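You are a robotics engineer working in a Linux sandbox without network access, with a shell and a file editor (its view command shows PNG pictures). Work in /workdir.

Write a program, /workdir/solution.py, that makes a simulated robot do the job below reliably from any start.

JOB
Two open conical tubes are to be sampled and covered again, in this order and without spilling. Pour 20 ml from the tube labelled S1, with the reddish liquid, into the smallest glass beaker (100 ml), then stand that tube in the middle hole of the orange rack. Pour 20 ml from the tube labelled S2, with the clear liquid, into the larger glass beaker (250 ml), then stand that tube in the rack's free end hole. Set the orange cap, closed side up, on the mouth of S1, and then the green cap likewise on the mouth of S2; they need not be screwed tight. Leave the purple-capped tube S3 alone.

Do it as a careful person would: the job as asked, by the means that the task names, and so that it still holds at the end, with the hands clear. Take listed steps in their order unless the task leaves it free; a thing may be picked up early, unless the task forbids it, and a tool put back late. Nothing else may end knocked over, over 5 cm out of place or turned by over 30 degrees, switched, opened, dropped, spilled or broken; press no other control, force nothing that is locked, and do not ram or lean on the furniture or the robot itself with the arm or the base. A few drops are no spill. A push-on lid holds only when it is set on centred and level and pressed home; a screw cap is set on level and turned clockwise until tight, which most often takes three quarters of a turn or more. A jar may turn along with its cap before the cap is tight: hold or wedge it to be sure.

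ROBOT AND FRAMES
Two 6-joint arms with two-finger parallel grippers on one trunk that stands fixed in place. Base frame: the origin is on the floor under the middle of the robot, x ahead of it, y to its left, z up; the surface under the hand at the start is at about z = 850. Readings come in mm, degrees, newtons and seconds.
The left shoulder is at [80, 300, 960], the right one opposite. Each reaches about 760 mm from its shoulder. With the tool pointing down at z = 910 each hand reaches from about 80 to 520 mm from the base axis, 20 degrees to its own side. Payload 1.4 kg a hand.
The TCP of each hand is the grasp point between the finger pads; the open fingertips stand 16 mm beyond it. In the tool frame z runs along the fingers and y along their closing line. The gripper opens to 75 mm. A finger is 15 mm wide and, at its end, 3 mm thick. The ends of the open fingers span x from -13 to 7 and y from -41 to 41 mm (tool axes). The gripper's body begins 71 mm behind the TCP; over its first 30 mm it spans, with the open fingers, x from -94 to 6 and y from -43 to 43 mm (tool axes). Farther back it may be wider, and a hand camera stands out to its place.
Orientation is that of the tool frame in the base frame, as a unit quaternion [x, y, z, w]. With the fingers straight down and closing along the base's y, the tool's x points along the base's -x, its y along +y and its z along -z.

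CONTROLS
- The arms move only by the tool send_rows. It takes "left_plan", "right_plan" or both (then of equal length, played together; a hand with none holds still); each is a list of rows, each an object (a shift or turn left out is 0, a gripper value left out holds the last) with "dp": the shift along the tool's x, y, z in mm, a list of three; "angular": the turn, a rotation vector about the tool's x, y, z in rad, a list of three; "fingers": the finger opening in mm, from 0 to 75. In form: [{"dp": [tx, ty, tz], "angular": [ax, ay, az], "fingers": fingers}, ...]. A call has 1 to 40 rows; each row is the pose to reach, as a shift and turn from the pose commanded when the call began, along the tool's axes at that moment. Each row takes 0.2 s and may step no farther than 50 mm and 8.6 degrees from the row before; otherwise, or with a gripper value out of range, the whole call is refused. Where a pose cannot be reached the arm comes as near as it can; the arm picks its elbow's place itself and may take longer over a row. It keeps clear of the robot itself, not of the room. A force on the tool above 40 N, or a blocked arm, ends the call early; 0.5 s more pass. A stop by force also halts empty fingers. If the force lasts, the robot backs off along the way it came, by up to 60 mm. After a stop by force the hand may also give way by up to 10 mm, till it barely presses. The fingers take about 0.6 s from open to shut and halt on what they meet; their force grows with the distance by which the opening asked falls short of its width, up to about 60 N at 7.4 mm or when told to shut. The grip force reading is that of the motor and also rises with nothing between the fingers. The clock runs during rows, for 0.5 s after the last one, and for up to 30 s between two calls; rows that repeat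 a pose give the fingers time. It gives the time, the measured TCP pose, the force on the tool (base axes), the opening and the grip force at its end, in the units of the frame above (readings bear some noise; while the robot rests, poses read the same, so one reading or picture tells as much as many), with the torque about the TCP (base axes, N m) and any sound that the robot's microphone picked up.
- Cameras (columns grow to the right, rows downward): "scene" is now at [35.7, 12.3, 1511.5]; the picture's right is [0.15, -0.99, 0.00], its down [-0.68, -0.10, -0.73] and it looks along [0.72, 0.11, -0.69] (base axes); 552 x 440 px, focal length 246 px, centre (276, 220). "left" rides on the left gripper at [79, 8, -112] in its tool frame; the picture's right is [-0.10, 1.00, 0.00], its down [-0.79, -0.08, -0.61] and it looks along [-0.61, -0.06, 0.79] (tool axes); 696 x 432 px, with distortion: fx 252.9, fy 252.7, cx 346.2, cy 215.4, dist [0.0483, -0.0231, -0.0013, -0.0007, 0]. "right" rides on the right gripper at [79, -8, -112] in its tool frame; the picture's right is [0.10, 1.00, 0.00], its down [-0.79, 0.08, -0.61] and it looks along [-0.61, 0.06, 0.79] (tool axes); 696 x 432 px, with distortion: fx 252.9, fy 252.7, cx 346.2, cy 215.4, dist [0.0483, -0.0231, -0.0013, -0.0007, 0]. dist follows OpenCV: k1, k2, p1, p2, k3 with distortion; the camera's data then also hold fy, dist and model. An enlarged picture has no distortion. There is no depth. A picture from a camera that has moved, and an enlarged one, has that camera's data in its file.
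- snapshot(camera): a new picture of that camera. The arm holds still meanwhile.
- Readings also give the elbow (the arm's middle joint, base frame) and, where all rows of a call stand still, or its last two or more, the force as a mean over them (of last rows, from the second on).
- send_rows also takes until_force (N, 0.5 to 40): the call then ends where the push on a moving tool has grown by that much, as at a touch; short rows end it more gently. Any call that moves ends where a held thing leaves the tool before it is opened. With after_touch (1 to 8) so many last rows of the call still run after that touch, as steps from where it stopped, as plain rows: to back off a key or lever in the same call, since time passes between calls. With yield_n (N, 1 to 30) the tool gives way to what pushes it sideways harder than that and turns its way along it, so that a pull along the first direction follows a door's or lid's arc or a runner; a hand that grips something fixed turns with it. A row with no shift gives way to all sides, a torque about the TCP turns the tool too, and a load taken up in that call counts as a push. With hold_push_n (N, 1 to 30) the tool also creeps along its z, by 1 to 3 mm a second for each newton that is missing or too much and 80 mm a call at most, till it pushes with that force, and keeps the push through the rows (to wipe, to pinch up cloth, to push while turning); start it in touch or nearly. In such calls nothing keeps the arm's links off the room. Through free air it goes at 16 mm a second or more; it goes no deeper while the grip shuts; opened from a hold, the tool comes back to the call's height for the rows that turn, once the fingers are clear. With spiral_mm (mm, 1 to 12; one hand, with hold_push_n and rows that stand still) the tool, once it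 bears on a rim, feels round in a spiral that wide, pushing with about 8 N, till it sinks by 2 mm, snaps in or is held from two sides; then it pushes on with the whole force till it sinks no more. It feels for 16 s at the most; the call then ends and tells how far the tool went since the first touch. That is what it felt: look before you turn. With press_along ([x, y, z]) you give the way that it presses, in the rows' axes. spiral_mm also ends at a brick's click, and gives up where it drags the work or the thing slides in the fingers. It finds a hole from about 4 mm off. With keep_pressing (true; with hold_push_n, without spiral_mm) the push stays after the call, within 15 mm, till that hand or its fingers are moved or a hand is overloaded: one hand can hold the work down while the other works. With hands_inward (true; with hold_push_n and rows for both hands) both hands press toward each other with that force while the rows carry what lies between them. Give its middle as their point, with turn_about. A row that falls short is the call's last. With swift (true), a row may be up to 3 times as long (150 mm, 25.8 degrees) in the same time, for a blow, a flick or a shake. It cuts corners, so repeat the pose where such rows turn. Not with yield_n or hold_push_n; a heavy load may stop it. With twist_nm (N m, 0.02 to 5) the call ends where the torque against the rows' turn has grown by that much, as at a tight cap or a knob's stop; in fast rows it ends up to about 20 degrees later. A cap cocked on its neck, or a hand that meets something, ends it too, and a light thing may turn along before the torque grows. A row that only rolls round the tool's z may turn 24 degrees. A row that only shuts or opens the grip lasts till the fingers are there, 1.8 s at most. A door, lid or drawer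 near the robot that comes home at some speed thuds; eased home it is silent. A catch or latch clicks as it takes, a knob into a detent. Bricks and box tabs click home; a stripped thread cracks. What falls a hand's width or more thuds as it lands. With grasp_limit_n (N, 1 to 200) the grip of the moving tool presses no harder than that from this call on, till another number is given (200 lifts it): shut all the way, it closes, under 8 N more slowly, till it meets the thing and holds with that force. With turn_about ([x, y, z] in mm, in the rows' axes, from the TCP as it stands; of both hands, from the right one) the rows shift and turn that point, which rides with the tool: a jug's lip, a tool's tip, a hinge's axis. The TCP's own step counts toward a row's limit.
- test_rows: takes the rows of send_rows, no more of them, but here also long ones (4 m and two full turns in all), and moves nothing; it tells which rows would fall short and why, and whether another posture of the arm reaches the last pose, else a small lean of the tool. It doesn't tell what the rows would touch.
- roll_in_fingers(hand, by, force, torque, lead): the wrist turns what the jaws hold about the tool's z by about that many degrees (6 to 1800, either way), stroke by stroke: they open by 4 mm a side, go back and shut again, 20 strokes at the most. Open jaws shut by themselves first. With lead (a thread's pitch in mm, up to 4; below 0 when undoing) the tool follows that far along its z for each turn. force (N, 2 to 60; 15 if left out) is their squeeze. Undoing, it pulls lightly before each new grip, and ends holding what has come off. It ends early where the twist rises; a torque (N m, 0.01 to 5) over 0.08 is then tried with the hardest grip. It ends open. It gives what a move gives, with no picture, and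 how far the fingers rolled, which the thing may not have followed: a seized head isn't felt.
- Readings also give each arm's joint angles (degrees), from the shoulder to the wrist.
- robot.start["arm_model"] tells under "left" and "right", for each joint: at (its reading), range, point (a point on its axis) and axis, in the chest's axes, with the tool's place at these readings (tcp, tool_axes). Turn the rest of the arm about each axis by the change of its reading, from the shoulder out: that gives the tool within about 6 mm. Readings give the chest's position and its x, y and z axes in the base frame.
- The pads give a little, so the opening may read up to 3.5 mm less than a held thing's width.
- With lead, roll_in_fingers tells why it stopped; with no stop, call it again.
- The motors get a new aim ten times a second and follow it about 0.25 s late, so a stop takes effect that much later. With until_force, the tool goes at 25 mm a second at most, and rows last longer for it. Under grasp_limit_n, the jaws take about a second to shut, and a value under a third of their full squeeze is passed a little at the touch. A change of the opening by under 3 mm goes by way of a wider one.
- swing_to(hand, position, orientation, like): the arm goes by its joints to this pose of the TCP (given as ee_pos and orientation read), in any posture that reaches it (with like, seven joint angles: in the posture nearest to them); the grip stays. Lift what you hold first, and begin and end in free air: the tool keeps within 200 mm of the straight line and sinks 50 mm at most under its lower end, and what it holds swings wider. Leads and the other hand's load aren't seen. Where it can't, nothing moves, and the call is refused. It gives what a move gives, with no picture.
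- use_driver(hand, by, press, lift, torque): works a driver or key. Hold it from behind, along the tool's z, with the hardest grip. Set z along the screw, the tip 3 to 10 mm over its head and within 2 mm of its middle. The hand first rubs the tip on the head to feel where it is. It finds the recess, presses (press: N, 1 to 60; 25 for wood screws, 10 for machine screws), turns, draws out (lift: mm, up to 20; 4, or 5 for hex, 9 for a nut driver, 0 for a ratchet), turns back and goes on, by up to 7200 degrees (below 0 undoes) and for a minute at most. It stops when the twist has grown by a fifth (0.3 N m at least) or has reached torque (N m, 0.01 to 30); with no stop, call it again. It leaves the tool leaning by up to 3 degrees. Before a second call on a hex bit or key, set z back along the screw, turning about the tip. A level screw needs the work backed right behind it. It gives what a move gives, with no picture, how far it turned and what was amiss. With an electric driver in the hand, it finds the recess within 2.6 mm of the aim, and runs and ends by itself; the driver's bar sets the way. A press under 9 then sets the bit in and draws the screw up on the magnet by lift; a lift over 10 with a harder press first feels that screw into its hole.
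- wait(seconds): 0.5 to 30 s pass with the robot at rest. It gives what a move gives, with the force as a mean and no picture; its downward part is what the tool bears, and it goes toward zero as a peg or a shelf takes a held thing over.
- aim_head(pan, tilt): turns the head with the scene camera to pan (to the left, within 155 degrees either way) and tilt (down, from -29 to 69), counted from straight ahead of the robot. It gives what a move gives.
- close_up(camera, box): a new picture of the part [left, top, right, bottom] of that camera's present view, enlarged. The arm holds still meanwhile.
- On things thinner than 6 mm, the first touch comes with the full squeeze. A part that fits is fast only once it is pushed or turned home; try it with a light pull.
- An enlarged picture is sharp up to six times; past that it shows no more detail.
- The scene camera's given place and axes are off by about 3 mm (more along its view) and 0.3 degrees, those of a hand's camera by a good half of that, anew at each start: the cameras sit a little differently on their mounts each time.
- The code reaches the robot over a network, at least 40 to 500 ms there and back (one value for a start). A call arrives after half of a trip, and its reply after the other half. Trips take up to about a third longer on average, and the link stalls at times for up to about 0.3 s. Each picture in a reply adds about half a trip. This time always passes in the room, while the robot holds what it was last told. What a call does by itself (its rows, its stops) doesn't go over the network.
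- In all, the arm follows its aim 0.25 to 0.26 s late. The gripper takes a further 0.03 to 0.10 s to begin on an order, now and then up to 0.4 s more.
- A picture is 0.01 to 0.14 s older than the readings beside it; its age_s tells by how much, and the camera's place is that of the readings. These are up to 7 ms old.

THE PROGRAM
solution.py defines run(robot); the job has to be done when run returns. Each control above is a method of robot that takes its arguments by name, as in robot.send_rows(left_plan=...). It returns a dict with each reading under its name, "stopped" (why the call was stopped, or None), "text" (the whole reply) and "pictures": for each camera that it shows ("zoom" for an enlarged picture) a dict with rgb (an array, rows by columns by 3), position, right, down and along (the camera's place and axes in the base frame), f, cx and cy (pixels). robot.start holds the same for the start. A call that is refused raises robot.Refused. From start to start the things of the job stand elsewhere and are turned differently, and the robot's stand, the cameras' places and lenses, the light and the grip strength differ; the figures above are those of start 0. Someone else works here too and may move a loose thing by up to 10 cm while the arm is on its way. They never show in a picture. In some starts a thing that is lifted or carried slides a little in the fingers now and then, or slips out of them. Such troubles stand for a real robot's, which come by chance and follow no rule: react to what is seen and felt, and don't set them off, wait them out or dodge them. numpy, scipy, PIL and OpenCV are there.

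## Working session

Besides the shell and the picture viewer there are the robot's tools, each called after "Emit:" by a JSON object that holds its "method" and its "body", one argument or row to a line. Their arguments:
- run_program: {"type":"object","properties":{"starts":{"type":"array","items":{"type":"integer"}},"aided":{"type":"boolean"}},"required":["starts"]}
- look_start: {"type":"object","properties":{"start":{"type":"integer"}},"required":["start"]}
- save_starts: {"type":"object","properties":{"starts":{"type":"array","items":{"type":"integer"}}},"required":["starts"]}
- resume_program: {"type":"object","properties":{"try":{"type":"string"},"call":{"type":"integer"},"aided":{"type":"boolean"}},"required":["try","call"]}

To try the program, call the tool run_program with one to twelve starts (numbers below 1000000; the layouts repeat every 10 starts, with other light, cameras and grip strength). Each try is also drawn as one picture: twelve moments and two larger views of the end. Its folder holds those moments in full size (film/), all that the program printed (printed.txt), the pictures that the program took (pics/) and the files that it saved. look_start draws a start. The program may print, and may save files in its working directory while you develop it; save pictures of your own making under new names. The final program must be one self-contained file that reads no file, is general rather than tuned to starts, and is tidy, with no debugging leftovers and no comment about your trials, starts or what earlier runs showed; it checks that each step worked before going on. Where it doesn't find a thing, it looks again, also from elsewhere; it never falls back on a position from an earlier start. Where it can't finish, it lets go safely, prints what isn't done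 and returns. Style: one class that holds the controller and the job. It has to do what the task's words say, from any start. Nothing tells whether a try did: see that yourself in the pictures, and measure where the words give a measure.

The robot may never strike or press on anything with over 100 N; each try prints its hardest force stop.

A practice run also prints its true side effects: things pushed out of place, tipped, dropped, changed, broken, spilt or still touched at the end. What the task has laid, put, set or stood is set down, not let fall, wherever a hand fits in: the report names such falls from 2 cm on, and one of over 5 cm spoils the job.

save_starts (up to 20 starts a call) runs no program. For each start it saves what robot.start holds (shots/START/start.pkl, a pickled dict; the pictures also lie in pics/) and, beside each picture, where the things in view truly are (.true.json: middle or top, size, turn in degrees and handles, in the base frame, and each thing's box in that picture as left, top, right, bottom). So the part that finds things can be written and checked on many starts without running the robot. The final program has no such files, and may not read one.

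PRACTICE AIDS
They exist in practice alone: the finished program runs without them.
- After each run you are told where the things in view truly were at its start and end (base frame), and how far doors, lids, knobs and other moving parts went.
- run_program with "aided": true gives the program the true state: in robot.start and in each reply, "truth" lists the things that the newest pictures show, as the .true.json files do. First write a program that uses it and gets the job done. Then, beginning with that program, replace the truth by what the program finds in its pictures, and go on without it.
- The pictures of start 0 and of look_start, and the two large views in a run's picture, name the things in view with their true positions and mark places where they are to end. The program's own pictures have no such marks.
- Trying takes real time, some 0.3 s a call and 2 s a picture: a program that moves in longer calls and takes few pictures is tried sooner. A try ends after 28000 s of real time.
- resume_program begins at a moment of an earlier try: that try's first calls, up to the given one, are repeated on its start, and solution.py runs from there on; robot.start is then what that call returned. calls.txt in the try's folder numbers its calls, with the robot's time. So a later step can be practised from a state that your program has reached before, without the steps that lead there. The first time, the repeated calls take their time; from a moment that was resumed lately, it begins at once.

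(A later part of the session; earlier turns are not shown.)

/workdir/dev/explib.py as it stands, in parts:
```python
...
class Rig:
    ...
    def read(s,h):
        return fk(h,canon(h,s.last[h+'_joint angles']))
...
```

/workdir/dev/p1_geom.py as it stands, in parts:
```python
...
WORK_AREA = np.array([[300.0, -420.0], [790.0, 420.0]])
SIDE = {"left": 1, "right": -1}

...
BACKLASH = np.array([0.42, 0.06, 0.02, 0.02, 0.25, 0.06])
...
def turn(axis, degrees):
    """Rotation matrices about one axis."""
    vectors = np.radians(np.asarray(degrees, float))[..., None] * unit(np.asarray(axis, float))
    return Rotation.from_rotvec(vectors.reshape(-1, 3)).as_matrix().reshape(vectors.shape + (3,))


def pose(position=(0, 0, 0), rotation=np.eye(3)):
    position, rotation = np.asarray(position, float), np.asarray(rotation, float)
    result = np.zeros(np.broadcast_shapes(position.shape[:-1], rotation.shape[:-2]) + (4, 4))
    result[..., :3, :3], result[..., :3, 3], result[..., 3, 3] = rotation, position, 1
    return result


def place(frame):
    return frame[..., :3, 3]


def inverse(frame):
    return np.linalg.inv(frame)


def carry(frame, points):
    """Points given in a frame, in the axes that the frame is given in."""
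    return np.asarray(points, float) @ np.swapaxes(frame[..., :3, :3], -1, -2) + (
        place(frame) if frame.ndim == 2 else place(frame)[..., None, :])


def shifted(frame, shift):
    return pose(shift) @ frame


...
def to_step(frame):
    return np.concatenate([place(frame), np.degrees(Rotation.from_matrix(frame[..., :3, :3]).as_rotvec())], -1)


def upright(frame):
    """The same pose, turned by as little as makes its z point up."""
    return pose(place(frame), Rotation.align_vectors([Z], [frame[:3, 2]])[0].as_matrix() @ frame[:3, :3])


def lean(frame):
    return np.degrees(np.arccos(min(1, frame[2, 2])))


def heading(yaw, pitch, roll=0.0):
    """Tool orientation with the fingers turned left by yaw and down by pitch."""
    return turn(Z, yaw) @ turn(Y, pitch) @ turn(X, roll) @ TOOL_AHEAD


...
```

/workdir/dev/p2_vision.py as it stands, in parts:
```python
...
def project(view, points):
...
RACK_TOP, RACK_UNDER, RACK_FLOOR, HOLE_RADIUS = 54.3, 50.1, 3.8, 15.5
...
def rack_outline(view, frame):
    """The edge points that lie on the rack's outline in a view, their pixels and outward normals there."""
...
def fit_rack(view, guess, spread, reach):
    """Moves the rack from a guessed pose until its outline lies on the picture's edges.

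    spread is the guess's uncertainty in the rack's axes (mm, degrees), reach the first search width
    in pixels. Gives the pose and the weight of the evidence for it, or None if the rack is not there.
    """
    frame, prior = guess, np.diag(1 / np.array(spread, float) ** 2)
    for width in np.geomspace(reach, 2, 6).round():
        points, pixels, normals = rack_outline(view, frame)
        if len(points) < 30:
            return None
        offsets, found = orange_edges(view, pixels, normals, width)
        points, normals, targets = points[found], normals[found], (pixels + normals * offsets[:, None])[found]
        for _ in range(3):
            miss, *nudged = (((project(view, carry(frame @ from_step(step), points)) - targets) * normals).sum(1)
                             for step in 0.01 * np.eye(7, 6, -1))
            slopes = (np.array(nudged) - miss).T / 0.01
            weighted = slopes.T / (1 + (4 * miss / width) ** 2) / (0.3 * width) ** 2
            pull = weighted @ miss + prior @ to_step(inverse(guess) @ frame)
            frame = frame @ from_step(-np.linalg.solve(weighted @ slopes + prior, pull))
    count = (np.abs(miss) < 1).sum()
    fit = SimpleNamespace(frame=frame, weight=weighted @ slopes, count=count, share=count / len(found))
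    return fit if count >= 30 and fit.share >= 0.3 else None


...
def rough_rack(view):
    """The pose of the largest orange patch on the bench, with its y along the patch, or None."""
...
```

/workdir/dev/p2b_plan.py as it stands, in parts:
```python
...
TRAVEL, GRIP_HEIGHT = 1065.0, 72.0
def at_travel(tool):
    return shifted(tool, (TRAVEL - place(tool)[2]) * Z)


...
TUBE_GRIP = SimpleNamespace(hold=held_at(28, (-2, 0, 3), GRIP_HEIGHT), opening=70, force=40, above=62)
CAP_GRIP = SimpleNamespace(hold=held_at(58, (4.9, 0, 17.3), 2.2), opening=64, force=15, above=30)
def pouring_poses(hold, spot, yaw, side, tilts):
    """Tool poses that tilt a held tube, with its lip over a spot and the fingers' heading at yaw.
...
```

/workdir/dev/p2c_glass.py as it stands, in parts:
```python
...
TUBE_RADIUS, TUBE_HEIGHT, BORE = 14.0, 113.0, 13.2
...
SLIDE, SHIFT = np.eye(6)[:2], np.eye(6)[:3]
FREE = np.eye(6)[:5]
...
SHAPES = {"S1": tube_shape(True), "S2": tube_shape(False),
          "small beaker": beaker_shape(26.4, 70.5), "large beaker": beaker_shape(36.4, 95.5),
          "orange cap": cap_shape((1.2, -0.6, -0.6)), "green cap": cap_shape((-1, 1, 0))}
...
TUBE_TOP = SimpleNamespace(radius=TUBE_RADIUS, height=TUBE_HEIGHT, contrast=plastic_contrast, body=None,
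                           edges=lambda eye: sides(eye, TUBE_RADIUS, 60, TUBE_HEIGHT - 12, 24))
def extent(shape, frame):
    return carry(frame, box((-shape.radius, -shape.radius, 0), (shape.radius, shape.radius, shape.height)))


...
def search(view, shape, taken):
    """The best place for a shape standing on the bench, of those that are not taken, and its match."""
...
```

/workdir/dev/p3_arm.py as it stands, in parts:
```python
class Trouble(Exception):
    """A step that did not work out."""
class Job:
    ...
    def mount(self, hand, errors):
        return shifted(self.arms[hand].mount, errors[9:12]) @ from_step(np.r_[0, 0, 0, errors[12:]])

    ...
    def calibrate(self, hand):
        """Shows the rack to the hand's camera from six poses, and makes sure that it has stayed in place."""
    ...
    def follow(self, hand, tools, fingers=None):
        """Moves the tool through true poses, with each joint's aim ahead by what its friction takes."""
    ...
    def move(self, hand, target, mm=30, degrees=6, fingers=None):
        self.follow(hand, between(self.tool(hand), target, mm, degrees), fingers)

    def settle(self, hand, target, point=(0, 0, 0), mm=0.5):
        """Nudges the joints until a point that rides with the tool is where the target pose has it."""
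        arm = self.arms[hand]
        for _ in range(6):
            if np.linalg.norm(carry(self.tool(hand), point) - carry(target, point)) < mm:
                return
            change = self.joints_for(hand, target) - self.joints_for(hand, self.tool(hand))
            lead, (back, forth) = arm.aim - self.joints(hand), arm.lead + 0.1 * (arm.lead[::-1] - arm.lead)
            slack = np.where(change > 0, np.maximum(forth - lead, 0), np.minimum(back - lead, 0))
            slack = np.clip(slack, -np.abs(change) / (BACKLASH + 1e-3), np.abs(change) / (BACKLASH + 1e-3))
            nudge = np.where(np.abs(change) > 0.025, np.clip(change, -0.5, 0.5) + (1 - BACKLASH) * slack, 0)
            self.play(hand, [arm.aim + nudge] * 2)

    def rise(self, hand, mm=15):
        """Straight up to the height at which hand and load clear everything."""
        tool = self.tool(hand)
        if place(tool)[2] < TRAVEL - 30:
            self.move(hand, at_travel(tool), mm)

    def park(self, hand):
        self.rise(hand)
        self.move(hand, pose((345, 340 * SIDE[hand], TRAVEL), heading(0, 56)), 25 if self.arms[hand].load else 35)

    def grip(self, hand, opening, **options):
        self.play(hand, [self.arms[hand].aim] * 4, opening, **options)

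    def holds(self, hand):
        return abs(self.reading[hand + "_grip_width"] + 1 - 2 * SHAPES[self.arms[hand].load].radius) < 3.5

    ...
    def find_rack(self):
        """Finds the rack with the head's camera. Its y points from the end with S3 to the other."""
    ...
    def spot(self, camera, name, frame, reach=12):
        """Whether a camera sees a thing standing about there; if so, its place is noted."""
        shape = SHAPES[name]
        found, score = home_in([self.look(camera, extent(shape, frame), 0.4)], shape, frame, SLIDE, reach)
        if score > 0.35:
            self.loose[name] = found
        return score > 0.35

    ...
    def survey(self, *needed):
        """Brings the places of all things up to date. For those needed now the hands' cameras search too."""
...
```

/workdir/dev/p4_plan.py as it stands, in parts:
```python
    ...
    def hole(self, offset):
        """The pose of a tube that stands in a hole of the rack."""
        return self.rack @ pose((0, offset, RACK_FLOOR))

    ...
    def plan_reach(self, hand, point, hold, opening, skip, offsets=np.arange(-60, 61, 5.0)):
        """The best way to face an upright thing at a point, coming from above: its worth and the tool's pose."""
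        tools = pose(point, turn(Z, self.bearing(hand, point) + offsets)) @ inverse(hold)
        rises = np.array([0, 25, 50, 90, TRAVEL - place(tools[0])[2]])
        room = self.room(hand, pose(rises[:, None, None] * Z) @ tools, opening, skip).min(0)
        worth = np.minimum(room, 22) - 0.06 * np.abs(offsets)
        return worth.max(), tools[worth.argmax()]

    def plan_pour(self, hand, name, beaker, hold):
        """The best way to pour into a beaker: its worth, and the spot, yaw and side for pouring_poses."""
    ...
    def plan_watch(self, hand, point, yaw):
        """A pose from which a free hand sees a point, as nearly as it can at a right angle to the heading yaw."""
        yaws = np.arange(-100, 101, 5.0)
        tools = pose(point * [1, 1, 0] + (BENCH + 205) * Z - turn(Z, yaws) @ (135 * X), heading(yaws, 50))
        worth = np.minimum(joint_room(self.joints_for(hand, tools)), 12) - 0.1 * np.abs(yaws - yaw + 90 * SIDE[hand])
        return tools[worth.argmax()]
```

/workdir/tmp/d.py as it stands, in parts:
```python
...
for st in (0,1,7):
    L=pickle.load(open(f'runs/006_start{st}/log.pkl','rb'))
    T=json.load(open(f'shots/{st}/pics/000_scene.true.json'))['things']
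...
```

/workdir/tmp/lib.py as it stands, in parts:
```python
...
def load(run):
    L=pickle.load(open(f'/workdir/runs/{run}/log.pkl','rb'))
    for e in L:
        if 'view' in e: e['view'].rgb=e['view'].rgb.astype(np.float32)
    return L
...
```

```bash
cd /workdir; python3 - <<'E'
s=open('/workdir/dev/p3_arm.py').read()
s=s.replace('''            slack = np.clip(slack, -np.abs(change) / (BACKLASH + 1e-3), np.abs(change) / (BACKLASH + 1e-3))
''','').replace("(1 - BACKLASH) * slack","(1 + BACKLASH) * slack")
open('/workdir/dev/p3_arm.py','w').write(s)
E
cat > dev/p5_job.py <<'E'

    # ------------------------------------------------------------ picking up

    def pick_up(self, name, grip):
        """Takes a thing from the bench and gives the hand that has it."""
        doubted = None
        for _ in range(6):
            self.survey(name)
            point = place(self.loose[name])
            plans = {hand: self.plan_reach(hand, point, grip.hold, grip.opening, [name]) for hand in SIDE}
            hand = max(SIDE, key=lambda hand: min(plans[hand][0], 8) + 0.02 * SIDE[hand] * point[1])
            worth, tool = plans[hand]
            if worth < -2:
                raise Trouble(f"there is no room to take {name}")
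            sure = doubted is not None and np.linalg.norm(point - doubted) < 3
            self.move(hand, at_travel(tool), fingers=grip.opening)
            if not self.close_in(hand, name, grip, tool, sure):
                doubted = point
            elif self.take(hand, name, grip):
                return hand
            self.park(hand)
        raise Trouble(f"{name} could not be picked up")

    def close_in(self, hand, name, grip, tool, sure):
        """Brings the open fingers down round a thing, unless their camera no longer sees it there."""
        point = place(self.loose[name])
        for height, mm in ((grip.above, 20), (grip.above / 2, 10), (0, 8)):
            self.move(hand, shifted(tool, height * Z), mm)
            self.settle(hand, shifted(tool, height * Z), mm=1)
            if not self.spot(hand, name, pose(point), 10) and not sure:
                return False
            tool, point = shifted(tool, place(self.loose[name]) - point), place(self.loose[name])
        self.settle(hand, tool, mm=0.8)
        return True

    def take(self, hand, name, grip):
        """Shuts the fingers on a thing and lifts it. Tells whether it came along."""
        arm = self.arms[hand]
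        arm.load, arm.hold = name, inverse(self.tool(hand)) @ pose(place(self.loose[name]), upright(self.tool(hand) @ grip.hold)[:3, :3])
        arm.hold[1, 3] = 0
        self.grip(hand, 0, grasp_limit_n=grip.force)
        self.grip(hand, None)
        if self.holds(hand):
            self.move(hand, shifted(self.tool(hand), 12 * Z), 3)
            self.rise(hand, 12)
        if self.holds(hand):
            return True
        self.let_go(hand, grip.opening)
        return False

    def let_go(self, hand, opening=56):
        self.grip(hand, opening)
        self.arms[hand].load = None

    def check_hold(self, hand):
        """Parks the hand and sees how its load now sits in the fingers. Gives the picture."""
        arm = self.arms[hand]
        self.park(hand)
        if not self.holds(hand):
            raise Trouble(f"{arm.load} has slipped out of the fingers")
        shape, tool = SHAPES[arm.load], self.tool(hand)
        self.look(hand)
        view = self.look(hand, extent(shape, tool @ arm.hold), 0.15)
        frame, score = home_in([view], shape, tool @ arm.hold, FREE, 4)
        if score > 0.3:
            arm.hold = inverse(tool) @ frame
        return view

    # ------------------------------------------------------------ pouring

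    def pour(self, hand, beaker, begin, end):
        """Tips the held tube over a beaker, slowly from the tilt begin to the tilt end, and rights it again."""
        arm, doubted = self.arms[hand], None

        def tip(start, stop, step):
            self.follow(hand, pouring_poses(arm.hold, *way, np.linspace(start, stop, 2 + int(abs(stop - start) / step))[1:]))

        for _ in range(5):
            self.survey(beaker)
            point = place(self.loose[beaker])
            worth, way = self.plan_pour(hand, arm.load, beaker, arm.hold)
            if worth < -12:
                raise Trouble(f"there is no room to pour into the {beaker}")
            self.move(hand, pouring_poses(arm.hold, *way, [0])[0], 20)
            tip(0, 56, 4)
            if self.spot(hand, beaker, pose(point), 10) or doubted is not None and np.linalg.norm(point - doubted) < 3:
                way = (way[0] + place(self.loose[beaker]) - point, *way[1:])
                tip(56, begin, 2)
                tip(begin, end, 0.4)
                self.reading = self.robot.wait(seconds=2)
                self.poured(hand, end)
                tip(end, 0, 4)
                return
            doubted = point
            tip(56, 0, 4)
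            self.park(hand)
        raise Trouble(f"the {beaker} does not stay in place")

    def poured(self, hand, end):
        pass

    def dispense(self, hand, beaker):
        name = self.arms[hand].load
        self.check_hold(hand)
        last = 72
        for tilt in {"S1": (82, 85), "S2": (80, 82.6)}[name]:
            self.pour(hand, beaker, last - 2, tilt)
            self.check_hold(hand)
            last = tilt

    # ------------------------------------------------------------ setting down, watched by both hands

    def rack_views(self, around):
        """Enlarged pictures from both hands, with the cameras' poses taken from the rack; None if it has moved."""
        views = {}
        for hand in SIDE:
            wide = self.look(hand)
            fit = fit_rack(wide, self.rack, [6, 6, 3, 0.7, 0.7, 1.5], 14)
            if not fit or np.linalg.norm(place(fit.frame) - place(self.rack)) > 12:
                return None
            views[hand] = self.look(hand, around)
            views[hand].frame = self.rack @ inverse(fit.frame) @ wide.frame
        return views

    def reach_over(self, hand, goal, skip):
        """Brings a hand's load above a pose, and the other hand to where it sees both."""
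        arm, other = self.arms[hand], OTHER[hand]
        worth, tool = self.plan_reach(hand, place(goal), arm.hold, 56, skip + [arm.load], -SIDE[hand] * np.arange(-20, 41, 5.0))
        if worth < -2:
            raise Trouble(f"there is no room to set {arm.load} down")
        self.move(hand, at_travel(tool), 20)
        self.move(other, self.plan_watch(other, place(goal), np.degrees(np.arctan2(tool[1, 2], tool[0, 2]))), fingers=75)
        return tool

    def line_up(self, hand, tool, goal, heights, tube=None):
        """Lowers the load, in steps, to just above a goal: a hole, or the mouth of the tube in a hole.

        Gives the tool pose that puts it on the goal, or None if things are not seen where they should be.
        """
        arm = self.arms[hand]
        shape = SHAPES[arm.load]
        for height in (*heights, heights[-1], heights[-1]):
            self.move(hand, shifted(tool, height * Z), 10)
            self.settle(hand, shifted(tool, height * Z), place(arm.hold))
            frame = self.tool(hand) @ arm.hold
            views = self.rack_views(np.vstack([extent(shape, frame), goal - (10 if tube is None else 50) * Z]))
            if not views:
                return None
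            own = views[hand].frame @ inverse(self.mount(hand, arm.errors))
            frame, score = home_in(views.values(), shape, own @ arm.hold, FREE, 4)
            if tube is not None:
                tube, seen = home_in(views.values(), TUBE_TOP, tube, SLIDE, 4)
                goal, score = carry(tube, TUBE_HEIGHT * Z), min(score, seen)
            if score < 0.2:
                return None
            arm.hold = inverse(own) @ frame
            now = self.tool(hand) @ arm.hold
            tool = shifted(upright(now), goal - place(frame)) @ inverse(arm.hold)
            self.lined(hand, frame, goal, score)
            if height == heights[-1] and np.linalg.norm((goal - place(frame))[:2]) < 0.7:
                break
        return tool

    def lined(self, hand, frame, goal, score):
        pass

    def lower(self, hand, tool, depth, mm):
        """Goes straight down from a tool pose. Tells how many mm the hand stayed behind."""
        self.move(hand, shifted(tool, -depth * Z), mm)
        return (place(self.tool(hand)) - place(tool))[2] + depth

    def withdraw(self, hand):
        self.park(OTHER[hand])
        self.park(hand)

    def stand_in_rack(self, hand, offset):
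        name = self.arms[hand].load
        for _ in range(5):
            self.survey()
            top = carry(self.rack, (0, offset, RACK_TOP))
            tool = self.reach_over(hand, self.hole(offset), [])
            tool = self.line_up(hand, shifted(tool, (RACK_TOP - RACK_FLOOR) * Z), top, (14, 4))
            if tool is not None and self.lower(hand, tool, 6, 2) < 3 and self.lower(hand, tool, RACK_TOP - RACK_FLOOR + 0.5, 5) < 5:
                self.let_go(hand)
                self.racked[name] = offset
                del self.loose[name]
                self.rise(hand, 10)
                self.withdraw(hand)
                return
            self.rise(hand, 8)
            self.withdraw(hand)
            self.check_hold(hand)
        raise Trouble(f"{name} does not go into the rack")

    def cover(self, cap, name):
        hand = self.pick_up(cap, CAP_GRIP)
        for _ in range(5):
            self.check_hold(hand)
            self.survey()
            tube = self.hole(self.racked[name])
            mouth = carry(tube, TUBE_HEIGHT * Z)
            tool = self.line_up(hand, self.reach_over(hand, pose(mouth), [name]), mouth, (16, 4), tube)
            if tool is not None:
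                for depth in (2, 4, 6, 8, 10):
                    if self.lower(hand, tool, depth, 2) > 2.5:
                        break
                self.let_go(hand)
                self.capped[cap] = name
                del self.loose[cap]
                self.rise(hand, 10)
                self.withdraw(hand)
                return
            self.withdraw(hand)
        raise Trouble(f"the {cap} could not be lined up with {name}")

    def run(self):
        for hand in SIDE:
            self.move(hand, shifted(self.tool(hand), 70 * Z))
            self.move(hand, pose((345, 340 * SIDE[hand], TRAVEL), heading(0, 56)))
        self.reading = self.robot.aim_head(pan=0, tilt=48)
        self.find_rack()
        for hand in SIDE:
            self.calibrate(hand)
        for name, beaker, offset in (("S1", "small beaker", 0), ("S2", "large beaker", 84)):
            hand = self.pick_up(name, TUBE_GRIP)
            self.dispense(hand, beaker)
            self.stand_in_rack(hand, offset)
        self.cover("orange cap", "S1")
        self.cover("green cap", "S2")


def run(robot):
    Job(robot).run()
E
sed -i 's/^SIDE = {"left": 1, "right": -1}/SIDE, OTHER = {"left": 1, "right": -1}, {"left": "right", "right": "left"}/' dev/p1_geom.py
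cat > dev/dbg.py <<'E'


# ======================= development only =======================
import pickle, sys, traceback
np.set_printoptions(precision=1,suppress=True,linewidth=170)
LOG=[]; J=[None]; VERB=[True]
def say(*a):
    if VERB[0]: print(f"{J[0].reading['time']:.0f}",*a)
class Spy:
    def __init__(s,r): s.r=r; s.start=r.start; s.truth=r.start.get('truth'); s.Refused=r.Refused; s.n=0
    def __getattr__(s,k):
        f=getattr(s.r,k)
        def g(**kw):
            s.n+=1; o=f(**kw); s.truth=o.get('truth',s.truth)
            if o.get('stopped') or 'ound' in o.get('text',''): print('   !!',s.n,k,o.get('stopped'),[l for l in o['text'].split('\n') if 'ound' in l])
            return o
        return g
def stack(): return '/'.join(f.name for f in traceback.extract_stack() if hasattr(Job,f.name) and f.name not in('run','look'))
_look=Job.look
def look(j,camera,around=None,margin=.2,tag=None):
    v=_look(j,camera,around,margin); v.call=j.robot.n
    LOG.append(dict(tag=tag or stack(),cam=camera,zoom=around is not None,view=v,model=v.frame,call=j.robot.n,time=j.reading['time'],truth=j.robot.truth,
        tool={h:j.tool(h) for h in SIDE},hold={h:j.arms[h].hold for h in SIDE},load={h:j.arms[h].load for h in SIDE},rack=j.rack,loose=dict(j.loose),fits=[]))
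    for e in LOG[:-8]: 
        if e['view'] is not None and not any(e['view'] is w for w in j.views.values()): e['view'].rgb=None; e['view'].blurs={}
    return v
Job.look=look
def near(p,name=None):
    c=[t for t in (J[0].robot.truth or []) if 'centre' in t and t['name'] in ((name,) if name else ('sample tube','beaker','tube cap'))]
    return min(c,key=lambda t:np.linalg.norm(np.array(t['centre'])-p)) if c else None
def off(shape,frame):
    p=carry(frame,[0,0,shape.height/2]); t=near(p,'sample tube' if shape.height>100 else 'beaker' if shape.height>50 else 'tube cap')
    return (p-t['centre'],t['tilt']) if t else ('','')
def sname(shape): return next((k for k,v in SHAPES.items() if v is shape),'top' if shape is TUBE_TOP else 'purple')
_home=home_in
def home_in(views,shape,frame,ways,reach):
    views=list(views); F,sc=_home(views,shape,frame,ways,reach); who=sys._getframe(1).f_code.co_name
    if who not in('<genexpr>','<lambda>'):
        e=next(e for e in LOG[::-1] if e['view'] is views[0]); e['fits'].append(dict(name=sname(shape),calls=[v.call for v in views],guess=frame,frame=F,score=sc))
        d=to_step(inverse(frame)@F)
        if e['cam']!='scene' or sc<.5 or np.abs(d).max()>2: say(e['call'],who,e['cam'][0],sname(shape),f'{sc:.2f}','d',d[:5 if len(ways)>3 else len(ways)],'err',*off(shape,F),f'{lean(F):.1f}' if len(ways)>3 else '')
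    return F,sc
_fit=fit_rack
def fit_rack(view,guess,spread,reach):
    f=_fit(view,guess,spread,reach); who=sys._getframe(1).f_code.co_name
    next(e for e in LOG[::-1] if e['view'] is view)['rackfit']=f and f.frame
    if f is None or who=='rack_views' or (who=='find_rack' and np.abs(to_step(inverse(guess)@f.frame)).max()>1): say(view.call,who,f and (f.count,round(f.share,2)),f and to_step(inverse(guess)@f.frame))
    return f
def wrap(name,show):
    f=getattr(Job,name)
    def g(j,*a,**k):
        r=f(j,*a,**k); show(j,r,*a,**k); return r
    setattr(Job,name,g)
wrap('calibrate',lambda j,r,h:say('calib',h,len(j.arms[h].sightings),j.arms[h].errors))
wrap('lower',lambda j,r,h,T,d,mm:say('lower',d,f'{r:.1f}',(carry(j.tool(h),place(j.arms[h].hold))-carry(T,place(j.arms[h].hold)))[:2],j.reading[h+'_wrist_force']))
wrap('take',lambda j,r,h,n,g:say('take',h,n,r,j.reading[h+'_grip_width'],j.reading[h+'_grasp_force']))
wrap('plan_pour',lambda j,r,*a:say('pour plan',f'{r[0]:.0f}',r[1]))
def dump():
    for e in LOG: e['view'].rgb=None; e['view'].blurs={}
    pickle.dump(LOG,open('log.pkl','wb'))
def run(robot):
    j=J[0]=Job(Spy(robot))
    try: j.run()
    finally: say('calls',j.robot.n); dump()
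E
cat > dev/e7.py <<'E'
def poured(j,h,end):
    F=j.tool(h)@j.arms[h].hold; j.look(h,extent(SHAPES[j.arms[h].load],F),tag='tipped'); say('tipped',end,f'{lean(F):.1f}',*off(SHAPES['S1'],F))
Job.poured=poured
Job.lined=lambda j,h,F,goal,sc: say('   lined',place(F)-goal)
_check=Job.check_hold
def check_hold(j,h):
    v=_check(j,h); a=j.arms[h]
    if a.load in('S1','S2'):
        for pitch in ((28,40,68) if a.load=='S2' else (40,)):
            j.move(h,pose((365,340*SIDE[h],1050),heading(0,pitch))); j.look(h,extent(SHAPES[a.load],j.tool(h)@a.hold),.15,tag=f'level {a.load} {pitch}')
        j.park(h)
    return v
Job.check_hold=check_hold
_close=Job.close_in
def close_in(j,h,name,grip,tool,sure):
    if name in('S1','S2'):
        p=place(j.loose[name]); yaw=np.degrees(np.arctan2(tool[1,2],tool[0,2]))
        j.move(h,pose(p*[1,1,0]+TRAVEL*Z-turn(Z,yaw)@(100*X),heading(yaw,56))); j.look(h,extent(SHAPES[name],j.loose[name]),.15,tag='above '+name); j.move(h,at_travel(tool))
    return _close(j,h,name,grip,tool,sure)
Job.close_in=close_in
E
./build.sh p1_geom.py p2_vision.py p2c_glass.py p2b_plan.py p3_arm.py p4_plan.py p5_job.py dbg.py e7.py; python3 -c "
import solution as s,pickle,numpy as np,json
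from types import SimpleNamespace
for st in range(20):
    S=pickle.load(open(f'shots/{st}/start.pkl','rb')); j=s.Job(SimpleNamespace(start=S)); v=j.views['scene']
    F=s.rough_rack(v); T=[t for t in json.load(open(f'shots/{st}/pics/000_scene.true.json'))['things'] if t['name']=='tube rack'][0]
    f=s._fit(v,F,[15,15,.01,.01,.01,10],6)
    print(st,s.to_step(F)-np.r_[T['centre'],0,0,0],f and (s.to_step(f.frame)-np.r_[T['centre'],0,0,0],f.count,round(f.share,2)))
"
```

```text
0 [ -0.1  -5.7 -27.    0.    0.    0.6] (array([  3.5,  -4. , -27. ,  -0. ,  -0. ,   0.3]), np.int64(125), np.float64(0.6))
1 [ -7.7  -1.2 -27.    0.    0.    0.5] (array([  0. ,  -2.1, -27. ,  -0. ,   0. ,   0.1]), np.int64(135), np.float64(0.66))
2 [ -3.2  -5.3 -27.    0.    0.  179.9] (array([  3.8,  -4.1, -27. ,   0. ,   0. , 179.6]), np.int64(125), np.float64(0.64))
3 [ -6.8   0.  -27.    0.    0.    0.6] (array([  0.3,  -0.1, -27. ,  -0. ,   0. ,  -0. ]), np.int64(131), np.float64(0.62))
4 [ -9.4  -2.4 -27.    0.    0.  179.9] (array([ -3.6,  -1. , -27. ,   0. ,   0. , 179.7]), np.int64(121), np.float64(0.62))
5 [ -3.7   4.5 -27.    0.    0.  179.8] (array([  1.6,   2.8, -27. ,   0. ,  -0. , 179.6]), np.int64(137), np.float64(0.64))
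6 [ -3.2  -0.2 -27.    0.    0.  179.9] (array([  4.4,  -1.5, -27. ,   0. ,   0. , 179.6]), np.int64(170), np.float64(0.81))
7 [ -8.5  -2.9 -27.    0.    0.    0.1] (array([ -1.1,  -3. , -27. ,  -0. ,   0. ,  -0.2]), np.int64(146), np.float64(0.7))
8 [ -5.9   1.3 -27.    0.    0.    0.6] (array([  2. ,  -0.4, -27. ,  -0. ,   0. ,   0.2]), np.int64(155), np.float64(0.74))
9 [ -4.6  -2.5 -27.    0.    0.    1. ] (array([  3.5,  -3.1, -27. ,  -0. ,   0. ,  -0. ]), np.int64(142), np.float64(0.68))
10 [ -0.3  -1.4 -27.    0.    0.  179.9] (array([  7.5,  -0.7, -27. ,   0. ,   0. , 179.9]), np.int64(158), np.float64(0.75))
11 [ -9.6  -4.4 -27.    0.    0.    0.8] (array([ -2. ,  -5.1, -27. ,  -0. ,   0. ,   0.2]), np.int64(134), np.float64(0.64))
12 [ -5.    2.2 -27.    0.    0.    0.4] (array([  2.1,   2.6, -27. ,  -0. ,  -0. ,   0.3]), np.int64(119), np.float64(0.63))
13 [ -5.3  -6.  -27.    0.    0.    0.3] (array([  1.9,  -5.6, -27. ,  -0. ,   0. ,  -0.1]), np.int64(161), np.float64(0.77))
14 [ -7.2  -1.1 -27.    0.    0.    0.3] (array([ -0.2,  -0.6, -27. ,  -0. ,   0. ,   0.4]), np.int64(120), np.float64(0.62))
15 [ -7.9   3.5 -27.    0.    0.  179.9] (array([   0.1,    0.8,  -27. ,   -0. ,   -0. , -180. ]), np.int64(160), np.float64(0.75))
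16 [ -6.8   2.6 -27.    0.    0.    0.4] (array([  1.6,   1. , -27. ,  -0. ,   0. ,  -0. ]), np.int64(165), np.float64(0.79))
17 [-12.4   2.7 -27.    0.    0.    0.5] (array([ -4.5,   2. , -27. ,  -0. ,   0. ,   0.2]), np.int64(153), np.float64(0.74))
18 [ -0.7  -0.3 -27.    0.    0.    0. ] (array([  6.8,  -0.8, -27. ,   0. ,   0. ,   0. ]), np.int64(155), np.float64(0.73))
19 [ -2.7  -2.3 -27.    0.    0.    0.3] (array([  5.1,  -3.4, -27. ,  -0. ,   0. ,  -0.3]), np.int64(134), np.float64(0.64))
```

Emit:
{"method": "run_program", "body": {
  "starts": [7],
  "aided": true
}}

```text
start 7: the program crashed; ended at 16 s after 16 calls; force stops 0; side effects: none; picture: runs/011_start7/film.png
truly, at the start (base frame, mm): sample tube middle [531.0, -212.0, 906.0], turned 173.0 degrees; beaker middle [589.0, -108.0, 886.0], turned -177.0 degrees; tube rack hole 3 top [430.0, 0.0, 854.0], turned -90.0 degrees; sample tube middle [541.0, 204.0, 906.0], turned -24.0 degrees; beaker middle [651.0, 91.0, 898.0], turned -77.0 degrees; tube rack hole 1 top [430.0, 84.0, 854.0], turned -90.0 degrees; tube cap middle [460.0, 180.0, 856.0], turned -90.0 degrees; tube cap middle [480.0, 250.0, 856.0], turned -90.0 degrees; sample tube middle [430.0, -84.0, 910.0], turned -90.0 degrees; tube cap middle [430.0, -84.0, 964.0], turned -90.0 degrees; tube rack middle [430.0, 0.0, 877.0], turned -90.0 degrees; tip drawer middle [575.0, 500.0, 716.0], slid to 0.0 (shut 0.0, open 380.0); sponge middle [750.0, -240.0, 866.0]; lab cleaner bottle trigger middle [743.0, -345.0, 1030.0], turned to -0.0 degrees (shut 0.0, open 20.0); lab cleaner bottle middle [770.0, -360.0, 962.0], turned -30.0 degrees; pipette stand middle [740.0, 500.0, 959.0], turned -90.0 degrees
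truly, at the end (base frame, mm): sample tube middle [531.0, -212.0, 906.0], turned 173.0 degrees; beaker middle [589.0, -108.0, 886.0], turned -177.0 degrees; tube rack hole 3 top [430.0, 0.0, 854.0], turned -90.0 degrees; sample tube middle [541.0, 204.0, 906.0], turned -24.0 degrees; beaker middle [651.0, 91.0, 898.0], turned -77.0 degrees; tube rack hole 1 top [430.0, 84.0, 854.0], turned -90.0 degrees; tube cap middle [460.0, 180.0, 856.0], turned -90.0 degrees; tube cap middle [480.0, 250.0, 856.0], turned -90.0 degrees; tube cap middle [430.0, -84.0, 964.0], turned -90.0 degrees; sample tube middle [430.0, -84.0, 910.0], turned -90.0 degrees; tube rack middle [430.0, 0.0, 877.0], turned -90.0 degrees; lab cleaner bottle trigger middle [743.0, -345.0, 1030.0], turned to -0.0 degrees (shut 0.0, open 20.0); pipette plunger middle [740.0, 500.0, 1096.0], slid to -0.0 (shut 0.0, open 14.0); hand pipette middle [740.0, 500.0, 985.0], turned -90.0 degrees; tip drawer middle [575.0, 500.0, 716.0], slid to 0.0 (shut 0.0, open 380.0)
truly, parts that move: tip drawer slides from 0 (shut) to 380 (open) mm: 0 at the start, 0 to 0 on the way, 0 at the end; lab cleaner bottle trigger turns from 0 (shut) to 20 (open) degrees: -0 at the start, -0 to -0 on the way, -0 at the end; dial turns from 0 (shut) to 355 (open) degrees: 0 at the start, 0 to 0 on the way, 0 at the end; pipette plunger slides from 0 (shut) to 14 (open) mm: -0 at the start, -0 to -0 on the way, -0 at the end
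10 7 find_rack (np.int64(82), np.float64(0.4)) [-6.6  0.6 -0.  -0.  -0.   0.4]
12 10 find_rack (np.int64(80), np.float64(0.38)) [ 6.8 -1.1 -0.   0.   0.  -0.1]
14 13 find_rack (np.int64(82), np.float64(0.39)) [ 7.4 -0.8 -0.   0.   0.  -0.4]
16 16 find_rack (np.int64(78), np.float64(0.38)) [ 6.5 -0.6 -0.   0.   0.   0.3]
16 calls 16
Traceback (most recent call last):
  File "solution.py", line 1129, in run
    try: j.run()
         ~~~~~^^
  File "solution.py", line 1054, in run
    self.find_rack()
    ~~~~~~~~~~~~~~^^
  File "solution.py", line 734, in find_rack
    raise Trouble("the rack is not to be seen")
<run_path>.Trouble: the rack is not to be seen
```

```bash
cd /workdir; cat > tmp/lib.py <<'E'
import pickle,json,sys,glob,re,time
for f in ('p1_geom','p2_vision','p2c_glass','p2b_plan'): exec(open(f'/workdir/dev/{f}.py').read())
np.set_printoptions(precision=2,suppress=True,linewidth=170)
def load(run,pat='.'):
    run=glob.glob(f'/workdir/runs/*{run}*')[-1]
    L=pickle.load(open(f'{run}/log.pkl','rb')); out=[]
    for e in L:
        if 'call' not in e: 
            if 'view' in e: e['view'].rgb=e['view'].rgb.astype(np.float32); e['view'].blurs={}
            out.append(e); continue
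        e['label']=f"{e['call']} {e['cam']} {'z' if e['zoom'] else 'w'} {e['tag']} {[v for v in e['load'].values() if v]}"; e['run']=run
        if re.search(pat,e['label']):
            f=[p for p in glob.glob(f"{run}/pics/{e['call']+1:03d}_*.png")]
            e['view'].rgb=cv2.imread(f[0])[:,:,::-1].astype(np.float32); e['view'].blurs={}; out.append(e)
    return out
def canvas(v,s=2,gain=1): return cv2.resize(np.clip(255*(v.rgb[:,:,::-1]/255)**(1/gain),0,255).astype(np.uint8),None,fx=s,fy=s,interpolation=cv2.INTER_CUBIC)
def pts(im,uv,col=(255,0,0),s=2,r=1):
    for u in np.reshape(uv,(-1,2)): cv2.circle(im,(int(round((u[0]+.5)*s-.5)),int(round((u[1]+.5)*s-.5))),r,col,-1)
def poly(im,uv,col=(255,0,0),s=2,closed=False): cv2.polylines(im,[((uv+.5)*s*16-8).astype(np.int32)],closed,col,1,cv2.LINE_AA,4)
def grid(ims,n,sc=1,out='/workdir/tmp/m.png'):
    h=max(i.shape[0] for i in ims); w=max(i.shape[1] for i in ims); R=(len(ims)+n-1)//n
    m=np.zeros((R*h,n*w,3),np.uint8)
    for k,i in enumerate(ims): m[k//n*h:k//n*h+i.shape[0],k%n*w:k%n*w+i.shape[1]]=i
    cv2.imwrite(out,m if sc==1 else cv2.resize(m,None,fx=sc,fy=sc,interpolation=cv2.INTER_AREA))
def shape_of(n): return SHAPES.get(n) or (TUBE_TOP if n=='top' else PURPLE_CAP)
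def draw(v,shape,F,im,s,col=(0,255,0)): pts(im,project(v,carry(F,shape.edges(carry(inverse(F),place(v.frame)))[0])),col,s,1)
E
cat > tmp/show.py <<'E'
exec(open('/workdir/tmp/lib.py').read())
# RUN REGEX NCOLS SCALE [crop width] [nomarks]
run,pat=sys.argv[1:3]; n=int(sys.argv[3]); sc=float(sys.argv[4]); cw=int(sys.argv[5]) if len(sys.argv)>5 else 0
ALL=load(run,'^$'); ims=[]
fits=[f for e in pickle.load(open(glob.glob(f'/workdir/runs/*{run}*')[-1]+'/log.pkl','rb')) for f in e['fits']]
for e in load(run,pat):
    v=e['view']; im=canvas(v,sc) if sc>=1 else cv2.resize(canvas(v,1),None,fx=sc,fy=sc,interpolation=cv2.INTER_AREA)
    if len(sys.argv)<7:
        for f in fits:
            if e['call'] in f['calls']: draw(v,shape_of(f['name']),f['frame'],im,sc)
        if e.get('rackfit') is not None: pts(im,rack_outline(v,e['rackfit'])[1],(255,0,0),sc,1)
    if e['cam']!='scene': im=im[::-1,::-1].copy()
    if cw: a=int((im.shape[1]-cw*sc)/2); im=im[:,a:a+int(cw*sc)].copy()
    cv2.putText(im,f"{e['call']} {e['tag'].split('/')[-1]}",(4,14),0,0.5,(255,0,255),2); ims.append(im)
print(len(ims)); grid(ims,n)
E
ls runs/011_start7/pics | grep png; python3 tmp/show.py 011_start7 '^(7|10) ' 2 1.5
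```

```text
000_left.png
000_right.png
000_scene.png
007_scene.png
008_zoom.png
010_scene.png
011_zoom.png
013_scene.png
014_zoom.png
016_scene.png
017_zoom.png
2
```

View /workdir/tmp/m.png

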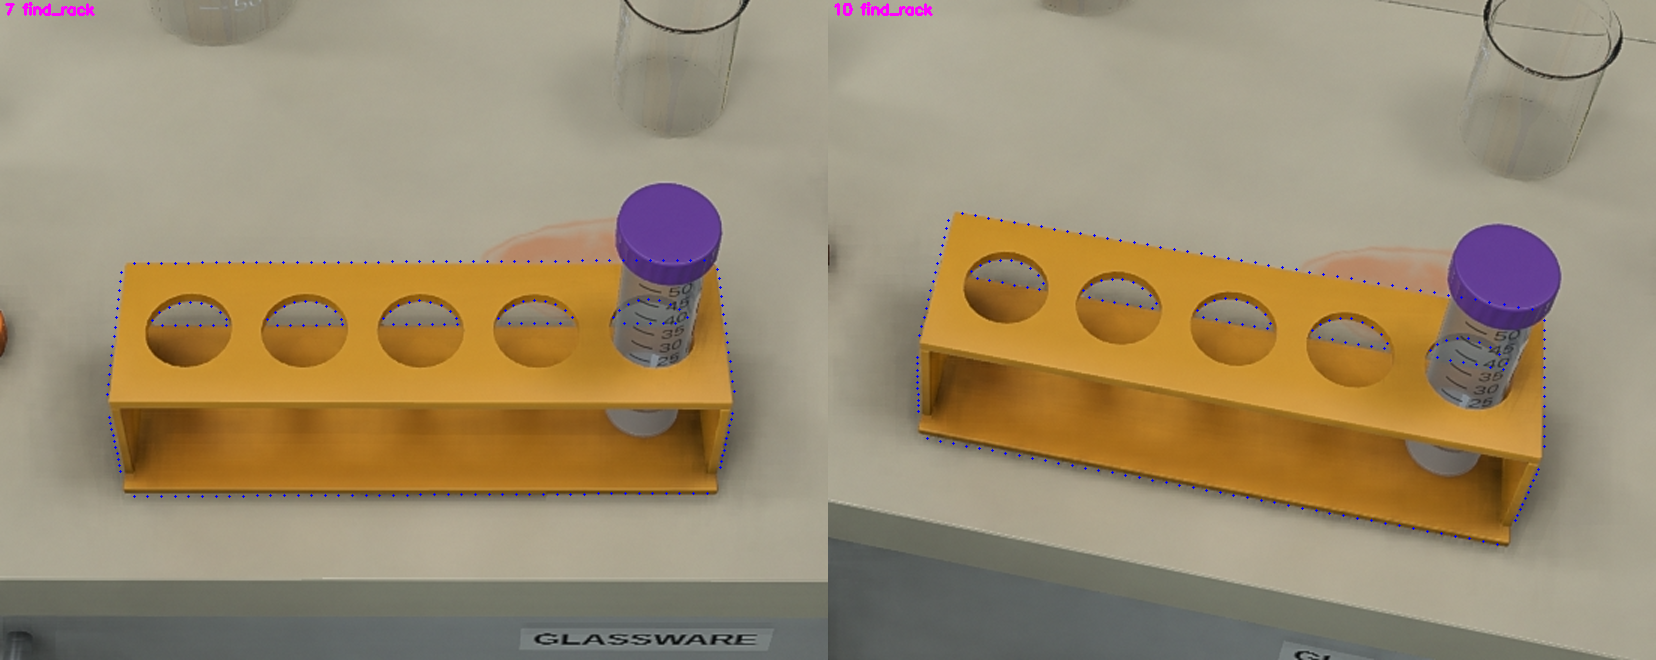

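```bash
cd /workdir; python3 - <<'E'
s=open('/workdir/dev/p2_vision.py').read()
s=s.replace("count = (np.abs(miss) < 1).sum()","count = int((np.abs(miss) < 0.6 + view.focal[0] / 700).sum())")
open('/workdir/dev/p2_vision.py','w').write(s)
E
cat > b.sh <<'E'
#!/bin/bash
./build.sh p1_geom.py p2_vision.py p2c_glass.py p2b_plan.py p3_arm.py p4_plan.py p5_job.py "$@"; python3 -c "import solution"
E
chmod +x b.sh; ./b.sh dbg.py e7.py
```

```text
(no output)
```

Emit:
{"method": "run_program", "body": {
  "starts": [7],
  "aided": true
}}

```text
start 7: the program ran to its end; ended at 737 s after 583 calls; force stops 0; side effects: none; picture: runs/012_start7/film.png
truly, at the start (base frame, mm): sample tube middle [531.0, -212.0, 906.0], turned 173.0 degrees; beaker middle [589.0, -108.0, 886.0], turned -177.0 degrees; tube rack hole 3 top [430.0, 0.0, 854.0], turned -90.0 degrees; sample tube middle [541.0, 204.0, 906.0], turned -24.0 degrees; beaker middle [651.0, 91.0, 898.0], turned -77.0 degrees; tube rack hole 1 top [430.0, 84.0, 854.0], turned -90.0 degrees; tube cap middle [460.0, 180.0, 856.0], turned -90.0 degrees; tube cap middle [480.0, 250.0, 856.0], turned -90.0 degrees; sample tube middle [430.0, -84.0, 910.0], turned -90.0 degrees; tube cap middle [430.0, -84.0, 964.0], turned -90.0 degrees; tube rack middle [430.0, 0.0, 877.0], turned -90.0 degrees; tip drawer middle [575.0, 500.0, 716.0], slid to 0.0 (shut 0.0, open 380.0); sponge middle [750.0, -240.0, 866.0]; lab cleaner bottle trigger middle [743.0, -345.0, 1030.0], turned to -0.0 degrees (shut 0.0, open 20.0); lab cleaner bottle middle [770.0, -360.0, 962.0], turned -30.0 degrees; pipette stand middle [740.0, 500.0, 959.0], turned -90.0 degrees
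truly, at the end (base frame, mm): sample tube middle [432.0, 0.0, 910.0], turned -165.0 degrees; beaker middle [589.0, -108.0, 886.0], turned -177.0 degrees; tube rack hole 3 top [431.0, 0.0, 854.0], turned -90.0 degrees; sample tube middle [433.0, 83.0, 910.0], turned -32.0 degrees; beaker middle [651.0, 91.0, 898.0], turned -77.0 degrees; tube rack hole 1 top [431.0, 84.0, 854.0], turned -90.0 degrees; tube cap middle [432.0, 0.0, 968.0], turned -67.0 degrees; tube cap middle [433.0, 83.0, 968.0], turned -111.0 degrees; tube cap middle [430.0, -84.0, 964.0], turned -90.0 degrees; sample tube middle [430.0, -84.0, 910.0], turned -90.0 degrees; tube rack middle [431.0, 0.0, 877.0], turned -90.0 degrees; lab cleaner bottle trigger middle [743.0, -345.0, 1030.0], turned to -0.0 degrees (shut 0.0, open 20.0); pipette plunger middle [740.0, 500.0, 1096.0], slid to -0.0 (shut 0.0, open 14.0); hand pipette middle [740.0, 500.0, 985.0], turned -90.0 degrees; tip drawer middle [575.0, 500.0, 716.0], slid to 0.0 (shut 0.0, open 380.0); lab cleaner bottle middle [770.0, -360.0, 962.0], turned -30.0 degrees
truly, parts that move: tip drawer slides from 0 (shut) to 380 (open) mm: 0 at the start, 0 to 0 on the way, 0 at the end; lab cleaner bottle trigger turns from 0 (shut) to 20 (open) degrees: -0 at the start, -0 to -0 on the way, -0 at the end; dial turns from 0 (shut) to 355 (open) degrees: 0 at the start, 0 to 0 on the way, 0 at the end; pipette plunger slides from 0 (shut) to 14 (open) mm: -0 at the start, -0 to -0 on the way, -0 at the end; heater dial turns from 0 (shut) to 140 (open) degrees: 0 at the start, 0 to 0 on the way, 0 at the end; vortex speed dial turns from 0 (shut) to 120 (open) degrees: 0 at the start, 0 to 0 on the way, 0 at the end; vortex switch turns from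 0 (shut) to 24 (open) degrees: -0 at the start, -0 to -0 on the way, -0 at the end; heater switch turns from 0 (shut) to 24 (open) degrees: -0 at the start, -0 to -0 on the way, -0 at the end
 [-0.4  0.   0.1  0.6  0.4] err [-2.8 -2.   1. ] 0 1.5
605 469 line_up l top 0.90 d [-0.5 -0.2] err [-1.5 -1.9  0.3] 0 
605    lined [-0.3  2.  17.4]
615 479 rack_views (104, 0.7) [-1.7 -2.2 -0.4 -0.3  0.3  0.3]
615 481 rack_views (149, 0.81) [-1.1  1.7 -0.2  0.4  0.3  1. ]
615 480 line_up l orange cap 0.55 d [ 0.2 -0.  -0.  -0.3 -0.1] err [-2.3 -1.7  0.7] 1 0.6
615 480 line_up l top 0.86 d [0.2 0.2] err [-1.3 -1.7  0.3] 0 
615    lined [2.  0.  4.1]
624 490 rack_views (107, 0.72) [-0.9 -1.  -0.6 -0.4  0.4  0.4]
624 492 rack_views (147, 0.8) [-1.2  2.1  0.1  0.4  0.2  1. ]
624 491 line_up l orange cap 0.53 d [-0.2 -0.   0.1  0.3 -0. ] err [-3.3 -1.5  0.6] 1 0.8
624 491 line_up l top 0.87 d [ 0. -0.] err [-1.3 -1.8  0.3] 0 
624    lined [-0.9 -0.7  7. ]
633 501 rack_views (109, 0.72) [-1.2 -2.2 -0.6 -0.5  0.3  0.3]
633 503 rack_views (146, 0.79) [-1.2  1.9  0.   0.3  0.3  0.9]
633 502 line_up l orange cap 0.50 d [ 0.2 -0.1 -0.1 -0.4 -0.1] err [-2.9 -1.1  1. ] 1 0.2
633 502 line_up l top 0.85 d [0. 0.] err [-1.3 -1.7  0.3] 0 
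633    lined [-0.6  1.6  2.4]
637 lower 2 3.8 [ 1.  -1.4] [-0.9, 1.2, 2.8]
648 511 spot s small beaker 0.33 d [ 3.8 -4.5] err [-3.4 -2.3 -0.8] 0 
648 517 spot s small beaker 0.33 d [-0.1  0.1] err [-3.4 -2.2 -0.8] 0 
658 522 spot l green cap 0.40 d [-7.8  1.7] err [-8.7 -2.5 -0.2] 0 
665 528 spot l green cap 0.38 d [-0.1  0.5] err [-8.8 -2.  -0.2] 0 
669 532 spot l green cap 0.39 d [-0.1 -1.4] err [-8.9 -3.4 -0.2] 0 
687 take left green cap True 33.9 14.7
690 545 check_hold l green cap 0.60 d [ 2.1 -0.3 -2.1  0.2 -0.3] err [-9.  -3.8 -1.7] 2 2.7
690 547 spot s small beaker 0.33 d [ 3.7 -4.5] err [-3.4 -2.3 -0.8] 0 
690 552 spot s small beaker 0.33 d [-0.1  0.1] err [-3.4 -2.2 -0.8] 0 
710 562 rack_views (133, 0.73) [-3.2 -1.9 -1.  -0.1  0.1  0.4]
710 564 rack_views (86, 0.76) [ 0.8  2.  -1.2  0.6  0.2  1. ]
710 563 line_up l green cap 0.47 d [-2.8 -0.2 -1.2 -1.5  3.8] err [-2.5 -1.1  1.6] 3 4.0
710 563 line_up l top 0.88 d [-0.6  0.3] err [-1.  -1.4  0.3] 0 
710    lined [ 1.   1.3 15. ]
720 573 rack_views (140, 0.73) [-2.2 -1.3 -0.4 -0.   0.2  0.4]
720 575 rack_views (85, 0.75) [ 0.7  2.1 -1.3  0.7  0.2  1. ]
720 574 line_up l green cap 0.45 d [ 0.6 -0.  -0.1 -0.5 -0.4] err [-1.9 -1.2  0.5] 1 1.1
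720 574 line_up l top 0.83 d [-0.6 -0.9] err [-1.6 -2.3  0.3] 0 
720    lined [-0.2 -0.   3. ]
723 lower 2 1.4 [-0.7  0.8] [-1.8, 1.0, -1.1]
725 lower 4 0.7 [-0.3 -0.1] [0.0, 0.3, 2.4]
726 lower 6 2.6 [ 1.2 -0.9] [1.7, 1.1, 3.8]
737 calls 583
```

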